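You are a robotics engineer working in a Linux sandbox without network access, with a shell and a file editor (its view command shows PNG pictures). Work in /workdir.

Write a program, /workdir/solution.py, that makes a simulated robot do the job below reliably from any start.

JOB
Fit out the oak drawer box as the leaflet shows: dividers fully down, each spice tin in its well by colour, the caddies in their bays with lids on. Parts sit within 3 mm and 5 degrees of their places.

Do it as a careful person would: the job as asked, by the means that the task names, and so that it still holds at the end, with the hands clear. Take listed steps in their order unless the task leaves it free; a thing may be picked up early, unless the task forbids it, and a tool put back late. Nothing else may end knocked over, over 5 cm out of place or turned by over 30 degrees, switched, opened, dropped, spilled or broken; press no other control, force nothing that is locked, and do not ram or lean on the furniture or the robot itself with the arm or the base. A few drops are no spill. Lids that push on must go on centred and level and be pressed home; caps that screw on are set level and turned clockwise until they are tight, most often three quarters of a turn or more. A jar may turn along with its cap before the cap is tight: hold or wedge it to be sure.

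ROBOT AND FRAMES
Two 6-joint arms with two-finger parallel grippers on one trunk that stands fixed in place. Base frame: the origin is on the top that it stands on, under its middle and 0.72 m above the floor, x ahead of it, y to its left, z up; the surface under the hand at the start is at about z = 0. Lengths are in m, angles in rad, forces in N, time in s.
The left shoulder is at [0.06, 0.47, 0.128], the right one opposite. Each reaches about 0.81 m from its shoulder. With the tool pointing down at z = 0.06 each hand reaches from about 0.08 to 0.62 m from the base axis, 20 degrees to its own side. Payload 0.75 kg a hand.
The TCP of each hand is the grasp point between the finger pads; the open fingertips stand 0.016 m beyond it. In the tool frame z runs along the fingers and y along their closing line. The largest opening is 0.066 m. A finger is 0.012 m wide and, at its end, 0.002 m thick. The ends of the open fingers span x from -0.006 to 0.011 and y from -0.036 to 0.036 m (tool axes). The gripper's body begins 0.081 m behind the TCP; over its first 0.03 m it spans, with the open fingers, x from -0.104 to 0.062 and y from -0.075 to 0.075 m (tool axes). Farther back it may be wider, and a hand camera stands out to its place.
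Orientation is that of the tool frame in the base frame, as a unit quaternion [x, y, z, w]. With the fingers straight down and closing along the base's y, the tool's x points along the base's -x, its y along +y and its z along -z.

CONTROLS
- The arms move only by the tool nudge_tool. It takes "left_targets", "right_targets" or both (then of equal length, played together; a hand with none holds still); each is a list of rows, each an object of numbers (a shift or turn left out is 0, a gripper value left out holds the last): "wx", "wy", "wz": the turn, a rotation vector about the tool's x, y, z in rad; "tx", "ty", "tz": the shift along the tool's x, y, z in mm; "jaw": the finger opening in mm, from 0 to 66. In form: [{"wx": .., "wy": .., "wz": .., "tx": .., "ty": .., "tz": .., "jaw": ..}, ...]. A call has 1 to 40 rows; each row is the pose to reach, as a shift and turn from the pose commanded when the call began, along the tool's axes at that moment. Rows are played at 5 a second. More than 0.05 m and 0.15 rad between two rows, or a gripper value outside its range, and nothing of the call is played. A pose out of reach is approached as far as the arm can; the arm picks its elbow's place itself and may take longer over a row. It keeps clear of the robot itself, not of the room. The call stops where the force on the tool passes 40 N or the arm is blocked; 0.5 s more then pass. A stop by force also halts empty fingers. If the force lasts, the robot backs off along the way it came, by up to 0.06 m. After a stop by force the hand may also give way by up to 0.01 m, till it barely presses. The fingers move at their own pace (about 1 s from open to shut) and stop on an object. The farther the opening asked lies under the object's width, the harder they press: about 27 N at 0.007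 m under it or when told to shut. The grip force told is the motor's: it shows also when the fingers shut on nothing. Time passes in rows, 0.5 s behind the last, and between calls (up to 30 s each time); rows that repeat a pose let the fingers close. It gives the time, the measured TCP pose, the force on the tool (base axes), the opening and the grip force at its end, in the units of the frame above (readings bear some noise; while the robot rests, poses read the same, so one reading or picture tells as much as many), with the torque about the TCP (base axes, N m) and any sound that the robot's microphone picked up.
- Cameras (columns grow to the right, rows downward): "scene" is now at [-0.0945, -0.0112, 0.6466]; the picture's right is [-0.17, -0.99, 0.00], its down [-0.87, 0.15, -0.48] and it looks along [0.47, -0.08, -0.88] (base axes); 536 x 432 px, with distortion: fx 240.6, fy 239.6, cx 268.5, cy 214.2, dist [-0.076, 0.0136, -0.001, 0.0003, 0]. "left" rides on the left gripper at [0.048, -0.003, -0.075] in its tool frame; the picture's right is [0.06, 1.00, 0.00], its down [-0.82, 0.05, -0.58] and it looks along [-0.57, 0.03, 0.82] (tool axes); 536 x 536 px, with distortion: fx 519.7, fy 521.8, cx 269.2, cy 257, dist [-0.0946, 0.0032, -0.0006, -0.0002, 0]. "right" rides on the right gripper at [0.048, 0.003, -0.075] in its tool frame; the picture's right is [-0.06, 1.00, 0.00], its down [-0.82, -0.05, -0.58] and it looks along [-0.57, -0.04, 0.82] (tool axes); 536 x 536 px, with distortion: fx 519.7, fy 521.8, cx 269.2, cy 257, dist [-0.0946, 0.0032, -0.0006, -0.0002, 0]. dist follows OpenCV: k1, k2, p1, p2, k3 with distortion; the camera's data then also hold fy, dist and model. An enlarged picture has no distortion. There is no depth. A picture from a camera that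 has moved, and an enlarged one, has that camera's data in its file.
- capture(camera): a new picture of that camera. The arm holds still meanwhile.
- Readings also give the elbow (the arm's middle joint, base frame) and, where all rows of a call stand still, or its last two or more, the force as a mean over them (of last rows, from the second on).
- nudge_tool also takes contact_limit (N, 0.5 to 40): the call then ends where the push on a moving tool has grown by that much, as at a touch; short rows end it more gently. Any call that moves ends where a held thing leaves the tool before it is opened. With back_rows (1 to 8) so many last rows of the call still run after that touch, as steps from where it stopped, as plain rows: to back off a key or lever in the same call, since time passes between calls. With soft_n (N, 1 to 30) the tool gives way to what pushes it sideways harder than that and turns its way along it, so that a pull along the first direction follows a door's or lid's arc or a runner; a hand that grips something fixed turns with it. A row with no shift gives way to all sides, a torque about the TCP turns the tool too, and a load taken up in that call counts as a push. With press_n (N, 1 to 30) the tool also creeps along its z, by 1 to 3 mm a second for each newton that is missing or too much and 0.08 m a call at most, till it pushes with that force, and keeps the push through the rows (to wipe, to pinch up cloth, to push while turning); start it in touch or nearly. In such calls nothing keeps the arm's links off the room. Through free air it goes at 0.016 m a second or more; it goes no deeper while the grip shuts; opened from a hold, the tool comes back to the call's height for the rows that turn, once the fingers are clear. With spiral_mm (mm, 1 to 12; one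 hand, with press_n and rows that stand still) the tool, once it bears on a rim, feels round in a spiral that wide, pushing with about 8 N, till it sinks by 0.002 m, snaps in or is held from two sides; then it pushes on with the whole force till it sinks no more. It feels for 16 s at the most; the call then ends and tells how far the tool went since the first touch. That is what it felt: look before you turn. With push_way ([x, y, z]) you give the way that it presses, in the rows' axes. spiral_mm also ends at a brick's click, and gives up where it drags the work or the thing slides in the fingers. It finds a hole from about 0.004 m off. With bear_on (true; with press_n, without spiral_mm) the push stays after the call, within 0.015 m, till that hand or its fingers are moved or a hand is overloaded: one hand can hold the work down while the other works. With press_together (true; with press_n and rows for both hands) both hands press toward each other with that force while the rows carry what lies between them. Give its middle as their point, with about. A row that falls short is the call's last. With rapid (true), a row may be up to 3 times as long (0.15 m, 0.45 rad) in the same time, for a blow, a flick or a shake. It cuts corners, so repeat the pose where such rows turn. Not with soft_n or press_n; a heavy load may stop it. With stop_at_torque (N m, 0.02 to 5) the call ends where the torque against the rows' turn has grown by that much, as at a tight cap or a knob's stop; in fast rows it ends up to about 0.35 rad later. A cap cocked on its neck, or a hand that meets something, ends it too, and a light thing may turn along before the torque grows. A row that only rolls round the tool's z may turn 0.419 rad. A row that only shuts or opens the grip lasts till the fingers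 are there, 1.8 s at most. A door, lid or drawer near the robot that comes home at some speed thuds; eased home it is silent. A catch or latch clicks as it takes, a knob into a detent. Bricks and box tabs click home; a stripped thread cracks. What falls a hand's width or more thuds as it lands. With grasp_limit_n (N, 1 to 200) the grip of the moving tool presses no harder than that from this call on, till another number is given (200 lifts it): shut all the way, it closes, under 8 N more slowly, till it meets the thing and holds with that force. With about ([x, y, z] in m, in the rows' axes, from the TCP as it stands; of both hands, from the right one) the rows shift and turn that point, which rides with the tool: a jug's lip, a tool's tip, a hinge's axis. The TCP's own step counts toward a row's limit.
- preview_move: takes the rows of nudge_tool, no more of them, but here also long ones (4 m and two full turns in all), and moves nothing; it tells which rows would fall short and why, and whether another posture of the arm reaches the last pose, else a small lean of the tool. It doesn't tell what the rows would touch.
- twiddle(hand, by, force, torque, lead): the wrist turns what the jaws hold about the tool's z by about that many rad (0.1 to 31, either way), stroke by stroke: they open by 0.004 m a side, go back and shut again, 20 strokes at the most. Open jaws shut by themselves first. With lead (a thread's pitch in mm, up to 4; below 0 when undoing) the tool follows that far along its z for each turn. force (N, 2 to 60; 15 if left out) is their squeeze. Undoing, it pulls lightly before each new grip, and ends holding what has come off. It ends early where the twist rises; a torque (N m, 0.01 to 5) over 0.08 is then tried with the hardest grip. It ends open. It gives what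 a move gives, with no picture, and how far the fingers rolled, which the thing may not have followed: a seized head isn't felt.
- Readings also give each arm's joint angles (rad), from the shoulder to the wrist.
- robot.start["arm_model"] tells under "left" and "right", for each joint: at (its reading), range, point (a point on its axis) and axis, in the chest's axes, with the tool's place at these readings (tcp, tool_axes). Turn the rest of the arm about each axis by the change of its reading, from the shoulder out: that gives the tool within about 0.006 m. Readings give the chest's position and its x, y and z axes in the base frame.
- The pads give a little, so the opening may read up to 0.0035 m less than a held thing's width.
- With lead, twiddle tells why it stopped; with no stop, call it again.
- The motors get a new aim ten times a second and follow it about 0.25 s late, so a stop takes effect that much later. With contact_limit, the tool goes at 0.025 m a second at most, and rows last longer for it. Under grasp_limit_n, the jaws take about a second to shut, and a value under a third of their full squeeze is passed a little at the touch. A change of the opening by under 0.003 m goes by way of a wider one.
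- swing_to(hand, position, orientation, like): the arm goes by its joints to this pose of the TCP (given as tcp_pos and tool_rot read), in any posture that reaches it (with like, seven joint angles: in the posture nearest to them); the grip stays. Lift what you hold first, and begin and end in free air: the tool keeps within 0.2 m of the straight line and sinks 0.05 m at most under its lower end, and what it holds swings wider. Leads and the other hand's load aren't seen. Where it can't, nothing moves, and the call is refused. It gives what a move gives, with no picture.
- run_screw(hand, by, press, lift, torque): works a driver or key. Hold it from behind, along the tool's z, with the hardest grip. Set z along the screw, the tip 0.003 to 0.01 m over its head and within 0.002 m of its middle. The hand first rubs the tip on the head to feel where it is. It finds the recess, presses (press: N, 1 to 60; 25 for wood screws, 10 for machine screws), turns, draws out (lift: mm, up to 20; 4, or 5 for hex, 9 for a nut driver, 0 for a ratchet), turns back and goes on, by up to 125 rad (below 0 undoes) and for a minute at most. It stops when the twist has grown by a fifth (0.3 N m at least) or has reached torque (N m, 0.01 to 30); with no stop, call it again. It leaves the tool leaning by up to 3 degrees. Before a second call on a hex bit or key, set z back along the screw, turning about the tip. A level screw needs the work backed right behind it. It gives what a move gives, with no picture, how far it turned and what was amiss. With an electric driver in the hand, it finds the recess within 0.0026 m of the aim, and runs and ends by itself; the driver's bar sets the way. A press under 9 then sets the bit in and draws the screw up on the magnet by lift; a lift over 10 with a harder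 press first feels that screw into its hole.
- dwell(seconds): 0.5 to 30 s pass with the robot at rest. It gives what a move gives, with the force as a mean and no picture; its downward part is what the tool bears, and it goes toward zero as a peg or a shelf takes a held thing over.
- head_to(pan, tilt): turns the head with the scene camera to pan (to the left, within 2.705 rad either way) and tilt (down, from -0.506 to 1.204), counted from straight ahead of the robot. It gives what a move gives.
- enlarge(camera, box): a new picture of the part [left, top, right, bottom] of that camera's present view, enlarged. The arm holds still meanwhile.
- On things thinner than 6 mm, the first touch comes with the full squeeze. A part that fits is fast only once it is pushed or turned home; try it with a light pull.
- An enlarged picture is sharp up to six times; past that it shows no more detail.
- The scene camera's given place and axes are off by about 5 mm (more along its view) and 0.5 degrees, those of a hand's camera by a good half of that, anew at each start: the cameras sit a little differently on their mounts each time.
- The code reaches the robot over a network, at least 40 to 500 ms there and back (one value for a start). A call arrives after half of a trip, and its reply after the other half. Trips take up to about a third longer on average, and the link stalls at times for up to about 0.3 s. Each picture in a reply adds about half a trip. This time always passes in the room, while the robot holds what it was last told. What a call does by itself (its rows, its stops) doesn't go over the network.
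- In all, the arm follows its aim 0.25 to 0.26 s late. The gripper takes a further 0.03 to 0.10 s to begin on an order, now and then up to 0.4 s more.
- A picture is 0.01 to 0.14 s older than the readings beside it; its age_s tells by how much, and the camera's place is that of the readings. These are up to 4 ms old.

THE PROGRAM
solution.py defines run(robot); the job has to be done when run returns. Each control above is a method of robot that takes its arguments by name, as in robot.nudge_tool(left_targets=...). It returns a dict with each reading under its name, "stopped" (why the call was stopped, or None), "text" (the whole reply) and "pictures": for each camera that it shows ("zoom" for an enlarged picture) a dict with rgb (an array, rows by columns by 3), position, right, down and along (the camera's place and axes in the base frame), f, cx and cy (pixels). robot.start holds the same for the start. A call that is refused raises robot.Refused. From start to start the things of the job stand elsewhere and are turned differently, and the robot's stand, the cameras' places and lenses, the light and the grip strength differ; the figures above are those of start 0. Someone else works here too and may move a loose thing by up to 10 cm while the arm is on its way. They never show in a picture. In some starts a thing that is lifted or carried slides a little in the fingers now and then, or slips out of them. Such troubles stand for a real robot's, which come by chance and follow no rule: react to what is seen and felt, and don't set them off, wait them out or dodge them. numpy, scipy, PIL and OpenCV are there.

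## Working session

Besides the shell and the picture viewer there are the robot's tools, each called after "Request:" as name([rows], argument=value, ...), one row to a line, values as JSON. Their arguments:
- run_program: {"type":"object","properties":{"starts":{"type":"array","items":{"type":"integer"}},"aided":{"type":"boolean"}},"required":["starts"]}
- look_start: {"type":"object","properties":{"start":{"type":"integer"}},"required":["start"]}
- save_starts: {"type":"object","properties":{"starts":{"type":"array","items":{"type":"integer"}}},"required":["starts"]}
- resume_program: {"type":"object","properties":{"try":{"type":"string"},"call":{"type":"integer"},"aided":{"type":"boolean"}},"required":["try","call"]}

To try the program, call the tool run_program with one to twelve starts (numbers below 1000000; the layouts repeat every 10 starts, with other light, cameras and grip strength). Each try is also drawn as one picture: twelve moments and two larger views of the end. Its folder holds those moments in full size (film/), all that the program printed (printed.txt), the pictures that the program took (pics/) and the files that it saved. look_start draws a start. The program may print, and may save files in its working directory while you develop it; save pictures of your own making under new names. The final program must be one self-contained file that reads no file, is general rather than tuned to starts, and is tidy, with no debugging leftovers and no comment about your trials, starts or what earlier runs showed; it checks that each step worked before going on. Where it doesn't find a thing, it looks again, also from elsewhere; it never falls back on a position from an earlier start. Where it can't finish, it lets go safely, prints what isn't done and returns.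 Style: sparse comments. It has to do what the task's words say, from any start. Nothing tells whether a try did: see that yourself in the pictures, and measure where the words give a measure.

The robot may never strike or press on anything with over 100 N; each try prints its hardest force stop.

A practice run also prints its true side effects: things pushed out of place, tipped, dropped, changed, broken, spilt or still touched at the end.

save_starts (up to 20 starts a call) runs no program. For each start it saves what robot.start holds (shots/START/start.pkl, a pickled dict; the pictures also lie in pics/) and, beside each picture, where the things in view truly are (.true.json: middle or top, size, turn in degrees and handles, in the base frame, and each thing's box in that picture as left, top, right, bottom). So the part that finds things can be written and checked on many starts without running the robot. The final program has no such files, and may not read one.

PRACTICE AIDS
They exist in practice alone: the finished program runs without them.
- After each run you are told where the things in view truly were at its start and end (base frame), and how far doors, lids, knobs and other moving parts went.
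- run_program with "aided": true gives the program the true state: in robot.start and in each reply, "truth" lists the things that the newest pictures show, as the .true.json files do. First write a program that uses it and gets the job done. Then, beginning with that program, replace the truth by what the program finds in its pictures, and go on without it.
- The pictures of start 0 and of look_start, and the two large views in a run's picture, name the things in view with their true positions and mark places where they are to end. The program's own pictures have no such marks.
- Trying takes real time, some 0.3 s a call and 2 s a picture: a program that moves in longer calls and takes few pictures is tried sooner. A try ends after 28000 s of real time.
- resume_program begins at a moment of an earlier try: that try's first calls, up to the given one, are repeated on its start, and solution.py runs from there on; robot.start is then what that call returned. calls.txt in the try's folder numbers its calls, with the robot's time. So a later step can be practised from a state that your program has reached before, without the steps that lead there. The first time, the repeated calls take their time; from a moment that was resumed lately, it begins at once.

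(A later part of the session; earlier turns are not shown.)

```bash
cd /workdir && cat src/e_arm.py src/f_world.py
```

```text
# ---------------------------------------------------------------- the arms

DOWN = ry(math.pi)
OPEN = 66 * MM
JOINT_SIGNS = {"left": np.array([-1, 1, 1, -1, 1, -1]), "right": np.ones(6)}
JOINT_ERROR = np.array([0.015, 0.015, 0.015, 0.04, 0.04, 0.04])
BASE_ERROR = np.array([6, 5, 2]) * MM


class Trouble(Exception):
    """A step did not work."""


class Dropped(Trouble):
    """The part has left the fingers."""


def weight_torque(side, q):
    a, b, _, d, _ = links(side, q)
    masses = [(0.79, a, 0.21, 2), (0.73, b, 0.184, 3), (0.715, d, 0.1, 5)]
    axes = [(1, a, a[:3, 1]), (2, b, b[:3, 1]), (3, d, b[:3, 2]), (4, d, d[:3, 1])]
    torque = np.zeros(6)
    for kg, T, z, joints in masses:
        for j, pivot, axis in axes[:joints - 1]:
            arm = T[:3, 3] + z * T[:3, 2] - pivot[:3, 3]
            torque[j] += 9.81 * kg * (axis[0] * arm[1] - axis[1] * arm[0])
    return torque


def arm_solids(side, H, q, jaw):
    upper, fore = links(side, q)[:2]
    fingers = [(FINGERS[k], H @ shift(y=k * jaw / 2)) for k in (-1, 1)]
    return fingers + [(PALM, H), (LENS, H), (FOREARM, fore), (UPPER_ARM, upper)]


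class Arm:
    """Moves one arm against its joints' friction and learns how its true pose differs from the readings."""

    def __init__(self, robot, side):
        self.robot, self.name = robot, side
        self.camera, self.wide = HAND_CAMERA[side], Picture(robot.start["pictures"][side])
        rng = np.random.default_rng(0)
        self.waves = rng.normal(size=(12, 6)) * [2.0, 2.0, 1.5, 1.0, 1.0, 1.0]
        self.read(robot.start)
        self.error = np.zeros(self.error_model(self.q).shape[1])
        self.error_cov = np.eye(len(self.error))
        self.slack = np.zeros(6)
        self.shoulder_drag = np.zeros(3)
        self.command, self.jaw = None, OPEN

    def read(self, reply):
        q = np.delete(reply[self.name + "_joint angles"], 2) * JOINT_SIGNS[self.name]
        finer = np.clip(reply[self.name + "_tcp_pos"] - forward(self.name, q)[:3, 3], -MM, MM)
        self.q = q + 0.7 * np.linalg.pinv(jacobian(self.name, q)[:3], 0.1) @ finer
        self.width = reply[self.name + "_grip_width"]

    def error_model(self, q):
        """How joint offsets, sag, a shifted base and a smooth remainder move the TCP."""
        J, phase = jacobian(self.name, q), self.waves @ q
        smooth = np.r_[np.cos(phase), np.sin(phase)] / math.sqrt(len(phase))
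        return np.c_[J * JOINT_ERROR, np.eye(6)[:, :3] * BASE_ERROR,
                     (J * weight_torque(self.name, q))[:, 1:5] * [0.0015, 0.002, 0.008, 0.008],
                     np.kron(smooth, np.diag([MM] * 3 + [0.004] * 3))]

    def true_pose(self, q):
        return moved(forward(self.name, q), self.error_model(q) @ self.error + self.slack)

    def at(self, poses=()):
        return poses[self.name] if self.name in poses else self.true_pose(self.q)

    def spread(self):
        A = self.error_model(self.q)
        return A @ self.error_cov @ A.T + np.diag([0.5 * MM] * 3 + [0.002] * 3) ** 2

    def learn(self, H, cov):
        A, prior = self.error_model(self.q), self.spread()
        gain = self.error_cov @ A.T @ np.linalg.inv(prior)
        seen = gap(H, forward(self.name, self.q))
        self.error = self.error + gain @ (seen - A @ self.error)
        self.error_cov = self.error_cov - gain @ (prior - cov) @ gain.T
        self.slack = seen - A @ self.error

    def rough_joints(self, H):
        q = inverse(self.name, shift(*-self.error[6:9] * BASE_ERROR) @ H)
        return None if q is None else q - self.error[:6] * JOINT_ERROR

    def joints(self, H):
        """The joint readings at which the TCP truly is at H, or None."""
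        q = self.rough_joints(H)
        for _ in range(3):
            if q is not None:
                q = inverse(self.name, moved(H, -self.error_model(q) @ self.error - self.slack))
        return q if q is not None and (q > Q_LOW).all() and (q < Q_HIGH).all() else None

    def solids(self, poses=()):
        return arm_solids(self.name, self.at(poses), self.q, self.width)

    def picture(self, points=None):
        """A picture from the hand, enlarged if points are given. Its camera data refine the joint readings."""
        if points is None:
            picture = Picture(self.robot.capture(camera=self.name)["pictures"][self.name])
        else:
            picture = enlarged(self.robot, self.name, self.wide, apply(inv(self.at() @ self.camera), points))
        q = inverse(self.name, picture.cam @ inv(HAND_CAMERA[self.name]))
        if q is not None and np.abs(q - self.q).max() < 0.03:
            self.q = q
        return picture

    def lead(self, q, way):
        """How far the command must lie from q for joints that arrive there going the given way."""
        g = weight_torque(self.name, q)
        friction = np.array([2.5, 10 + 1.3 * abs(g[1]), 5.5, 1.8, 3, 2.5])
        lead = 0.001 * (g * [0, 3.4, 1.9, 12, 8, 0] + way * friction)
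        lead[1] += self.shoulder_drag[int(way[1])]
        return lead

    def note(self, reply, command):
        self.read(reply)
        self.command = forward(self.name, self.q) if reply["stopped"] else command
        if reply["stopped"]:
            raise (Dropped if "left the tool" in reply["stopped"] else Trouble)(reply["stopped"].split(";")[0])

    def swing(self, T):
        like = np.insert(inverse(self.name, T) * JOINT_SIGNS[self.name], 2, 0).tolist()
        self.note(self.robot.swing_to(hand=self.name, position=T[:3, 3].tolist(), orientation=to_quat(T), like=like), T)

    def play(self, poses, jaws):
        for first in range(0, len(poses), 40):
            rows = []
            for T, jaw in zip(poses[first:first + 40], jaws[first:]):
                D = inv(self.command) @ T
                values = np.r_[rotvec(D[:3, :3]), D[:3, 3] / MM, min(66.0, max(0.0, jaw / MM))].tolist()
                rows.append(dict(zip(("wx", "wy", "wz", "tx", "ty", "tz", "jaw"), values)))
            self.jaw = jaw
            self.note(self.robot.nudge_tool(**{self.name + "_targets": rows}), T)

    def grip(self, jaw, rows=5):
        self.play([self.command] * rows, [jaw] * rows)

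    def follow(self, path, jaw=None, rest=2, anchor=False):
        """Takes the TCP through true poses, one a row, and then stops leaning on the friction.

        Rows are relative, so the command drifts; with anchor, the move ends on an absolute command.
        """
        aims, before, way = [], self.q, np.zeros(6)
        for H in path:
            q = self.joints(H)
            if q is None:
                raise Trouble(f"out of the {self.name} arm's reach")
            moves = np.abs(q - before) > 1e-3
            way, before = np.where(moves, np.sign(q - before), way), np.where(moves, q, before)
            aims.append(forward(self.name, q + self.lead(q, way)))
        at_ease = forward(self.name, q + self.lead(q, 0 * way))
        aims += aims[-1:] * rest + [at_ease] * (rest > 0)
        self.play(aims, [self.jaw if jaw is None else jaw] * len(aims))
        if anchor:
            self.swing(at_ease)
            self.shoulder_drag[int(way[1])] += 0.2 * abs(way[1]) * np.clip(q[1] - self.q[1], -0.006, 0.006)

    def settle(self, H, points, tolerance, tries=2):
        """Corrects the hand's pose, if possible without moving the stiff shoulder."""
        for _ in range(tries):
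            miss = apply(self.at(), points) - apply(H, points)
            q = self.joints(H)
            if q is None or np.abs(miss * (1, 1, 0.6)).max() < tolerance:
                break
            rise = (self.q[1] - q[1]) / np.linalg.solve(jacobian(self.name, q), np.eye(6)[2])[1]
            self.follow([shift(z=rise * (abs(rise) < 1.3 * tolerance)) @ H])


# ---------------------------------------------------------------- what is where

SNUG = -0.15 * MM
MAT = 2 * MM


def level(move, swivel, rise=0.0, tilt=0.0):
    return np.diag([move, move, rise, tilt, tilt, swivel]) ** 2


def corners(shape, T, margin=0.0):
    P = shape.edges(np.ones(3))[0]
    lo, hi = np.minimum(P.min(0), 0) - margin, P.max(0) + margin
    return apply(T, [(x, y, z) for z in (lo[2], hi[2]) for x in (lo[0], hi[0]) for y in (lo[1], hi[1])])


class Thing:
    """Its pose is kept relative to what carries it: nothing, the box or a hand."""

    def __init__(self, name, kind, colour):
        self.name, self.kind, self.colour, self.shape = name, kind, colour, SHAPES[kind]
        self.parent = self.local = self.grasp = None
        self.host = self.seat = None
        self.spread = level(0.7 * MM, 0.01, 0.3 * MM)
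        self.done, self.stops, self.failures = False, 0, 0

    def at(self, poses=()):
        T = poses[self.name] if self.name in poses else self.local
        return T if self.parent is None else self.parent.at(poses) @ T

    def place(self):
        """Where it belongs: at its seat in the box, the rack or a caddy."""
        return self.host.at() @ self.seat

    def put(self, T, parent=None):
        self.parent, self.local = parent, T if parent is None else inv(parent.at()) @ T


class World:
    def __init__(self, robot):
        self.robot = robot
        self.arms = [Arm(robot, side) for side in SHOULDER]
        self.box, self.stand = Thing("box", "box", "oak"), Thing("stand", "stand", "oak")
        self.dividers = [Thing(name, name.split()[0], "brown" if "dark" in name else "oak") for name in STAND_SLOTS]
        self.rack = Thing("rack", "rack", "brown")
        self.tins = [Thing(colour + " tin", "tin", colour) for colour in TIN_COLOURS]
        self.caddies = [Thing(f"caddy {i}", "caddy", "oak") for i in (1, 2, 3)]
        self.lids = [Thing(f"lid {i}", "lid", "brown") for i in (1, 2, 3)]
        self.parts = self.dividers + [self.rack] + self.tins + self.caddies + self.lids
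        self.fixtures = [(POLE, np.eye(4))] + [(ARM_BASE, shift(*p[:2])) for p in SHOULDER.values()]
        self.head = self.tint = None

    def things(self):
        return [t for t in [self.box, self.stand] + self.parts if t.local is not None]

    def other(self, arm):
        return self.arms[1 - self.arms.index(arm)]

    def zoom(self, points):
        """An enlarged scene picture that shows the points."""
        picture = enlarged(self.robot, "scene", self.head, apply(inv(self.head.cam), points))
        picture.cam = self.head_fix @ picture.cam
        return picture

    def layout(self, picture, carrier=None):
        """Lays out everything in view of the scene camera, or of the carrier's hand camera."""
        rest = {arm.name: arm.at() for arm in self.arms}
        back = inv(rest[carrier.name] @ carrier.camera if carrier else picture.cam)
        near = []
        for thing in self.things():
            uv = picture.project(apply(back, corners(thing.shape, thing.at(rest), 0.02)))
            if (uv.max(0) > 0).all() and (uv.min(0) < (picture.width, picture.height)).all():
                near.append(thing)

        def lay_out(poses):
            poses = {**rest, **poses}
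            back = inv(poses[carrier.name] @ carrier.camera if carrier else poses.get("head", picture.cam))
            out = [(t.name if t.name in poses or t is self.box or t.done else None, t.shape, back @ t.at(poses), SNUG)
                   for t in near]
            for arm in self.arms:
                for i, (shape, T) in enumerate(arm.solids(poses)[:2 if arm is carrier else 6]):
                    out.append((None, shape, back @ T, MM if i < 2 else 3 * MM))
            return out + [(None, shape, back @ T, 0.0) for shape, T in self.fixtures[1:]]

        return picture, lay_out

    def fit(self, views, spreads, effort=1):
        """Fits the poses of the things and arms that have a spread; changes nothing yet."""
        unknowns = {x.name: Unknown(x.at() if x in self.arms else x.local, s) for x, s in spreads.items()}
        fit = Fit(unknowns, [self.layout(*view) for view in views])
        return fit if fit.solve(effort) else None

    def accept(self, fit):
        for thing in self.things():
            thing.local = fit.poses.get(thing.name, thing.local)
        for arm in self.arms:
            if arm.name in fit.poses:
                arm.learn(fit.poses[arm.name], fit.cov[arm.name])

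    def best_pose(self, thing, views, seeds, spread):
        """Moves the thing to the best fit that begins at any of the seeds; tells its quality."""
        best = 0.0, thing.local
        for thing.local in seeds:
            fit = self.fit(views, {thing: spread(thing)})
            if fit and fit.support(thing.name)[0] > 40 and fit.quality(thing.name) > best[0]:
                best = fit.quality(thing.name), fit.poses[thing.name]
        thing.local = best[1]
        return best[0]

    def overview(self):
        tiles = [self.zoom([(x, y, z) for x in (-0.03, 0.66) for y in ys for z in (0, 0.07)])
                 for ys in ((-0.3, 0.3), (0.14, 0.68), (-0.78, -0.18))]
        self.tint = np.median(tiles[0].log.reshape(-1, 3), 0)
        return [Overhead(tile, self.tint) for tile in tiles]

    def guesses(self, maps, group, colour, step, count):
        taken = [corners(t.shape, t.at(), 0.008)[:4, :2] for t in self.things()]
        yaws = np.arange(0, 180, step) * DEG
        found = [(score, T, m.picture) for m in maps for score, T in m.candidates(group, colour, yaws, count, taken)]
        best = []
        for _, T, picture in sorted(found, key=lambda x: -x[0]):
            if all(apart(T, B)[0] > 0.012 or apart(T, B)[1] > 0.3 for B, _ in best):
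                best.append((T, best_map(maps, T).picture))
        return best[:count]

    def rate(self, thing, T, picture):
        """Fits a thing near the guess T and tells how well edges and colour bear that out."""
        thing.put(T)
        fit = self.fit([(picture,)], {thing: level(3 * MM, 0.07, 0.5 * MM)})
        thing.local = None
        if fit is None:
            return 0.0, T
        T = fit.poses[thing.name]
        tone = colour_match(picture, self.tint, thing.shape, T, thing.colour)
        return fit.quality(thing.name) * min(1.0, tone / 0.35), T

    def find_box(self, maps):
        box, rated = self.box, []
        box.local = None
        for T, picture in self.guesses(maps[:1], [(box.shape, shift(z=MAT))], "oak", 2.5, 3):
            turns = [T @ rz(k * math.pi / 2) @ shift(z=MAT) for k in range(4)]
            front = [(x * MM, 139 * MM, 74 * MM) for x in range(-140, 141, 10)]
            greens = [sample(picture.log, picture.project(apply(inv(picture.cam) @ B, front))) for B in turns]
            T = turns[int(np.argmax([(g[:, 1] - g[:, 0]).mean() for g in greens]))]
            box.put(T)
            fit = self.fit([(picture,)], {box: level(10 * MM, 0.04, 6 * MM, 0.01)}, 3)
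            if fit:
                rated.append((fit.support(box.name)[1], fit.poses[box.name]))
        T = max(rated, key=lambda x: x[0])[1]
        box.put(shift(*T[:2, 3], MAT) @ rz(yaw_of(T)))
        picture = self.zoom(corners(box.shape, box.local, 0.01))
        fit = Fit({"head": Unknown(picture.cam, level(0, 0, 8 * MM, 0.01)), "box": Unknown(box.local, level(6 * MM, 0.01))},
                  [self.layout(picture)])
        if not fit.solve(4) or fit.support("box")[1] < 0.5:
            box.local = None
            raise Trouble("the drawer box was not found")
        self.accept(fit)
        self.correct_head(fit.poses["head"] @ inv(picture.cam), maps)

    def correct_head(self, change, maps):
        self.head_fix = change @ self.head_fix
        for picture in [self.head] + [m.picture for m in maps]:
            picture.cam = change @ picture.cam
        maps[:] = [Overhead(m.picture, self.tint) for m in maps]

    def find_stand(self, maps):
        slots = {t: shift(STAND_SLOTS[t.name] * MM, 0, 6 * MM) for t in self.dividers}
        slots[self.stand] = np.eye(4)
        rated = []
        for guess, picture in self.guesses(maps[:1], [(t.shape, slots[t]) for t in self.dividers], "oak", 3, 6):
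            back = inv(picture.cam)
            fit = Fit({"all": Unknown(guess, level(6 * MM, 0.03))},
                      [(picture, lambda p: [("all", t.shape, back @ p["all"] @ T, SNUG) for t, T in slots.items()])])
            if fit.solve(1):
                for T in (fit.poses["all"], fit.poses["all"] @ rz(math.pi)):
                    tones = [colour_match(picture, self.tint, t.shape, T @ slots[t], t.colour) for t in self.dividers]
                    rated.append((fit.support()[1] + 0.5 * min(tones), T))
        score, T = max(rated, key=lambda x: x[0], default=(0, None))
        if score < 0.55:
            raise Trouble("the dividers were not found")
        for thing, slot in slots.items():
            thing.put(T @ slot)

    def find_loose(self, maps, things):
        """Finds like things that stand upright on the worktop."""
        for thing in things:
            thing.parent = thing.local = None
        first = things[0]
        step = {"tin": 180, "rack": 4}.get(first.kind, 7.5)
        guesses = self.guesses(maps, [(first.shape, np.eye(4))], first.colour, step, 3 * len(things) + (step < 180) * 2)
        rated = sorted((self.rate(first, T, picture) for T, picture in guesses), key=lambda x: -x[0])
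        missing = list(things)
        for _, T in rated:
            if missing and all(t.local is None or apart(T, t.local)[0] > 0.05 for t in things):
                score, T = self.rate(first, T, self.zoom(corners(first.shape, T, 0.025)))
                if score > 0.42:
                    missing.pop().put(T)

    def survey(self):
        self.robot.head_to(pan=-0.08, tilt=1.02)
        self.head = Picture(self.robot.capture(camera="scene")["pictures"]["scene"])
        self.head_fix = np.eye(4)
        maps = self.overview()
        self.find_box(maps)
        self.find_stand(maps)
        for things in [[t] for t in self.tins] + [[self.rack], self.lids, self.caddies]:
            self.find_loose(maps, things)

    def glance(self, thing, picture):
        """Whether a picture shows the thing where it is thought to be."""
        fit = self.fit([(picture,)], {thing: level(1.5 * MM, 0.02)}, 0)
        if fit is None or fit.support(thing.name)[0] < 10:
            return True
        return (fit.quality(thing.name) > 0.35
                and colour_match(picture, self.tint, thing.shape, thing.at(), thing.colour) > 0.25)

    def refresh(self, lost=None):
        """Looks over the worktop and finds again whatever has moved."""
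        maps = self.overview()
        fit = self.fit([(self.zoom(corners(self.box.shape, self.box.local, 0.01)),)], {self.box: level(3 * MM, 0.02)}, 2)
        if fit and fit.quality("box") > 0.45:
            self.accept(fit)
        else:
            self.find_box(maps)
        loose = [t for t in self.parts if t.parent is None and t not in self.dividers]
        gone = [t for t in loose if t.local is None or t is lost or not self.glance(t, best_map(maps, t.at()).picture)]
        for thing in gone:
            thing.local = None
        for things in [[t] for t in self.tins] + [[self.rack], self.lids, self.caddies]:
            if any(t in gone for t in things):
                self.find_loose(maps, [t for t in things if t in gone])
```

```bash
cd /workdir && cat src/g_plan.py
```

```text
# ---------------------------------------------------------------- choosing grips

CRUISE = 0.105
PAD_X = 2.5 * MM

# first and last are (arm, grasp); the part goes to its goal in the box, or else to a stop on the way.
Plan = namedtuple("Plan", "cost first meeting last goal stop")


def block_points(shape, step=14 * MM):
    out = []
    for lo, hi in shape.blocks:
        axes = [np.linspace(a, b, 1 + math.ceil((b - a) / step)) for a, b in zip(lo, hi)]
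        P = np.stack(np.meshgrid(*axes), -1).reshape(-1, 3)
        out.append(P[((P == lo) | (P == hi)).any(1)])
    return np.concatenate(out)


def finger_points():
    """Rim of the finger on the +y side, with its pad, from the tip to the root."""
    profile = np.array([(0, -3, 9, 0, 2), (14, -7, 11.5, 0, 8), (51, -20, 18.3, 5, 25.3), (63, -24, 31, 6, 27),
                        (90, -18, 18, 7, 27)])
    out = []
    for h in (0, 3, 6, 9, 12, 16, 20, 25, 31, 37, 44, 51, 63, 76, 90):
        x0, x1, y0, y1 = [np.interp(h, profile[:, 0], column) for column in profile.T[1:]]
        out += [(x, y, TIP / MM - h) for x in np.linspace(x0, x1, 3 + (h > 18) * 2) for y in (y0, y1)]
    return np.array(out) * MM


FINGER_POINTS = finger_points()
BODY_POINTS = np.r_[block_points(PALM), block_points(LENS)]
FOREARM_POINTS = block_points(FOREARM, 30 * MM)


def hand_points(jaw):
    one = FINGER_POINTS + (0, jaw / 2, 0)
    return np.r_[one, one * (1, -1, 1), BODY_POINTS]


def clearance(points, H, solids):
    """Room between points of the hand and the solids, less an allowance that grows away from the fingertips."""
    P = apply(H, points)
    room = P[:, 2]
    for shape, T in solids:
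        room = np.minimum(room, shape.distance(apply(inv(T), P)))
    return float((room - 0.05 * (TIP - points[:, 2])).min())


class Grasp:
    """The fingertips lie at `tip` (mm, part's frame); at yaw 0 they close along the part's y."""

    def __init__(self, tip, yaw, pitch, width, cost):
        self.T = shift(*np.array(tip) * MM) @ rz(yaw * DEG) @ DOWN @ ry(pitch * DEG) @ shift(-PAD_X, 0, -TIP)
        self.width, self.cost = width * MM, cost + (pitch / 35) ** 2
        self.wide, self.loose = min(OPEN, self.width + 22 * MM), self.width + 5 * MM
        self.palm = apply(self.T, (0, 0, -0.09))


def grasps(kind):
    across, leans = (90, -90), (0, -10, 10, -20, 20, -30, 30)
    if kind in ("dark", "twin", "cross"):
        places = {"twin": (0, -12, 12, -56, 56, -75, 75)}.get(kind, (0, -12, -28, -46, 46, -64, 64, -82, 82))
        return [Grasp((0, y, 15), a, p, 8, (y / 60) ** 2) for y in places for a in across for p in leans]
    if kind == "rack":
        return [Grasp((0, 0, 6), a, p, 52, 0) for a in (0, 180) for p in leans[:5]]
    if kind == "tin":
        return [Grasp((0, 0, z), a, p, 40, (z - 38) / 10)
                for z in (38, 42, 46) for a in range(0, 360, 15) for p in leans[:5]]
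    if kind == "lid":
        return [Grasp(np.r_[6 * math.sin(p * DEG) * rz(a * DEG)[:2, 0], 13.5 + abs(p) / 12], a, p, 14, 0)
                for a in range(0, 360, 15) for p in leans]
    leans += (-40, 40)
    return ([Grasp((0, y, 43), a, p, 56, abs(y) / 60) for y in (0, -20, 20) for a in across for p in leans]
            + [Grasp((x, y, 43), a, p, 5, 0.3 + abs(y) / 40)
               for x in (-25.5, 25.5) for y in (0, -15, 15) for a in across for p in leans]
            + [Grasp((x, y, 43), a, p, 5, 0.6 + abs(x) / 40)
               for x in (0, -8, 8) for y in (-41.5, 41.5) for a in (0, 180) for p in leans])


def alike(kind):
    """The turns that leave a part looking the same."""
    step = {"tin": 15, "rack": 180, "caddy": 180, "lid": 180}.get(kind, 360)
    return [rz(a * DEG) for a in range(0, 360, step)]


def raised(T, height):
    return shift(z=height) @ T


def strain(arm, H):
    """How awkward a pose is for the arm; infinite where it is not safely within reach."""
    q = arm.rough_joints(H)
    if q is None or (q < Q_LOW + (0.1, 0.1, 0.2, 0.3, 0.4, 0.15)).any() or (q > Q_HIGH - (0.1, 0.1, 0.2, 0.3, 0.06, 0.15)).any():
        return math.inf
    return 2 * max(0.0, 1.0 - q[2]) ** 2 + 0.02 * q[5] ** 2 + 2 * max(0.0, 0.8 - q[4]) ** 2


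def crowding(room, wanted):
    return math.inf if room < 0.3 * MM else 2 * max(0.0, 1 - room / wanted) ** 2


class Planner:
    """Picks hands and grips for one part, with a hand-over or a stop on the way where one grip cannot do it all."""

    def __init__(self, world, thing):
        self.world, self.thing = world, thing
        usable = [g for g in grasps(thing.kind)
                  if clearance(BODY_POINTS, raised(g.T, 1), [(thing.shape, shift(z=1))]) > 2 * MM]
        self.holds = [(arm, g) for arm in world.arms for g in usable]
        self.solids = [(t.shape, t.at()) for t in world.things() if t is not thing] + world.fixtures
        self.solids.append((HANDLE, world.box.at()))
        self.side_limit = max(0.7, max(abs(t.at()[1, 3]) for t in world.things()) + 0.08)
        self.known = {}

    def room(self, H, jaw):
        key = (H.round(4) + 0.0).tobytes(), jaw
            near = [(s, T) for s, T in self.solids if s.distance(apply(inv(T), H[None, :3, 3]))[0] < 0.17]
            points = hand_points(jaw)
            self.known[key] = min(clearance(points, H, near), self.side_limit - np.abs(apply(H, points)[:, 1]).max())

    def hidden(self, T, holds):
        """The share of the part's outline that the hands hide from the scene camera."""
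        shape, back = self.thing.shape, inv(self.world.head.cam)
        P = apply(back @ T, shape.edges(inv(back @ T)[:3, 3])[0][::9])
        P = P[unhidden(P, [(shape, back @ T, SNUG)])]
        solids = [(s, back @ S, 2 * MM) for arm, g in holds
                  for s, S in arm_solids(arm.name, T @ g.T, arm.rough_joints(T @ g.T), g.width)]
        return 1 - unhidden(P, solids).mean()

    @staticmethod
    def reach(arm, T, g):
        return max(strain(arm, T @ g.T), strain(arm, raised(T @ g.T, CRUISE - T[2, 3])))

    def picking(self, arm, g, T):
        cost = self.reach(arm, T, g)
        if cost < math.inf:
            upper, fore = links(arm.name, arm.rough_joints(T @ g.T))[:2]
            own = min(clearance(BODY_POINTS, T @ g.T, [(UPPER_ARM, upper)] + self.world.fixtures) - 8 * MM,
                      POLE.distance(apply(fore, FOREARM_POINTS)).min() - 25 * MM)
            cost += crowding(self.room(T @ g.T, g.wide), 8 * MM) + crowding(own, 25 * MM)
        return cost

    def placing(self, arm, g, goals):
        best = math.inf, None
        for goal in goals:
            T = self.world.box.at() @ goal
            key = arm.name, ((T @ g.T).round(4) + 0.0).tobytes()
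                cost = 2 * self.reach(arm, T, g)
                if cost < math.inf:
                    cost += crowding(self.room(T @ g.T, g.loose), 4 * MM)
                if cost < math.inf:
                    cost += 1.5 * self.hidden(raised(T, 0.04), [(arm, g)])
                self.known[key] = cost
            if self.known[key] < best[0]:
                best = self.known[key], goal
        return best

    def meeting(self, giver, g, taker, h):
        """The part's pose for passing it from one hand to the other, with its cost."""
        def hand(T, grasp):
            return arm_solids("left", T @ grasp.T, np.zeros(6), grasp.wide)[:4]

        high = shift(z=1)
        for a, b in ((g, h), (h, g)):
            if any(clearance(hand_points(a.wide), high @ a.T @ shift(z=-d), hand(high, b)) < 18 * MM for d in (0, 0.05)):
                return math.inf, None
        spots = [shift(x, y, CRUISE) @ rz(a * DEG) for x in (0.24, 0.3, 0.36) for y in (-0.05, 0, 0.05)
                 for a in range(0, 360, 20)]
        best = math.inf, None
        for cost, T in sorted(((sum(strain(arm, T @ grasp.T @ shift(z=-0.05)) + strain(arm, T @ grasp.T)
                                    for arm, grasp in ((giver, g), (taker, h))) / 2, T) for T in spots), key=lambda x: x[0]):
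            if cost >= best[0]:
                break
            for (arm, a), (second, b) in (((giver, g), (taker, h)), ((taker, h), (giver, g))):
                solids = arm_solids(second.name, T @ b.T, second.rough_joints(T @ b.T), b.wide) + self.world.fixtures
                H = T @ a.T @ shift(z=-0.05)
                fore = links(arm.name, arm.rough_joints(T @ a.T))[1]
                room = min([clearance(BODY_POINTS, homeward(arm, H, d), solids) for d in (0.03, 0.07, 0.12)]
                           + [s.distance(apply(inv(S) @ fore, FOREARM_POINTS)).min() for s, S in solids])
                cost += crowding(room - 15 * MM, 20 * MM) + 0.1 * strain(arm, homeward(arm, H, 0.12))
            cost += self.hidden(T, [(giver, g), (taker, h)])
            if cost < best[0]:
                best = cost, T
        return best

    def by_hand_over(self, picks, places, limit):
        pairs = sorted(((2 + c + 0.5 * a[1].cost + d + b[1].cost, a, b) for a, c in picks.items()
                        for b, (d, _) in places.items() if a[0] is not b[0] and math.dist(a[1].palm, b[1].palm) > 0.14),
                       key=lambda x: x[0])
        found = []
        for cost, a, b in pairs[:1500]:
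            if cost >= limit or len(found) == 4:
                break
            extra, T = self.meeting(*a, *b)
            if T is not None:
                found.append(Plan(cost + extra, a, T, b, places[b][1], None))
                limit = min(limit, cost + extra)
        return found

    def free_spots(self):
        """Level places with room for the part, those most evenly within both arms' reach first."""
        box = self.world.box.at()
        P = np.array([(x, y, 0.005) for x in np.arange(0.06, 0.53, 0.02) for y in np.arange(-0.22, 0.23, 0.02)])
        room = np.min([s.distance(apply(inv(T), P)) for s, T in self.solids], 0)
        radius = np.linalg.norm(corners(self.thing.shape, np.eye(4))[0, :2])
        spots = []
        for p in sorted(P[room > radius + 0.018], key=lambda p: math.hypot(p[0] - 0.06, abs(p[1]) + 0.47)):
            if len(spots) < 8 and all(np.linalg.norm(p[:2] - T[:2, 3]) > 0.05 for T in spots):
                spots.append(shift(*p[:2]))
        spots = [(0.0, T @ rz(a * DEG)) for T in spots for a in range(0, 360, 30)]
        if self.thing.kind == "caddy":
            spots += [(1.5, box @ shift(BAYS[1][0, 3], y, 48 * MM) @ rz(a * DEG)) for y in (-0.03, -0.065) for a in (90, -90)]
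        return spots

    def by_stop(self, picks, places):
        firsts = sorted(picks, key=lambda a: picks[a] + a[1].cost)[:60]
        seconds = sorted(places, key=lambda b: places[b][0] + b[1].cost)[:60]
        found = []
        for cost, T in self.free_spots():
            chosen = []
            for options in ([(picks[a], a) for a in firsts], [(places[b][0], b) for b in seconds]):
                options = sorted(options, key=lambda x: x[0] + x[1][1].cost + self.reach(x[1][0], T, x[1][1]))[:4]
                c, hold = min(((c + h[1].cost + self.picking(*h, T), h) for c, h in options), key=lambda x: x[0],
                              default=(math.inf, None))
                cost += 0.8 * c
                chosen.append(hold)
                if cost == math.inf:
                    break
            found.append(Plan(2 + cost, chosen[0], None, chosen[0], None, T))
        return found

    def plan(self, goals, may_stop=True):
        thing = self.thing
        goals = [goal @ S for goal in goals for S in alike(thing.kind)]
        if thing.parent in self.world.arms:
            picks = {(thing.parent, thing.grasp): 0.0}
        else:
            picks = {hold: self.picking(*hold, thing.at()) for hold in self.holds}
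        picks = {hold: cost for hold, cost in picks.items() if cost < math.inf}
        places = {hold: self.placing(*hold, goals) for hold in picks}
        plans = [Plan(picks[h] + h[1].cost + cost, h, None, h, goal, None) for h, (cost, goal) in places.items()]
        direct = min([math.inf] + [p.cost for p in plans])
        if direct > 4.5:
            places = {hold: self.placing(*hold, goals) for hold in self.holds}
            places = {hold: place for hold, place in places.items() if place[0] < math.inf}
            if thing in self.world.dividers:
                plans += self.by_hand_over(picks, places, direct)
            elif may_stop or direct == math.inf:
                plans += self.by_stop(picks, places)
        best = min(plans, key=lambda p: p.cost, default=None)
        if best is None or best.cost == math.inf:
            raise Trouble("no way to grip it")
        return best


def homeward(arm, H, distance):
    way = (SHOULDER[arm.name] - H[:3, 3])[:2]
    return shift(*way / np.linalg.norm(way) * distance) @ H
```

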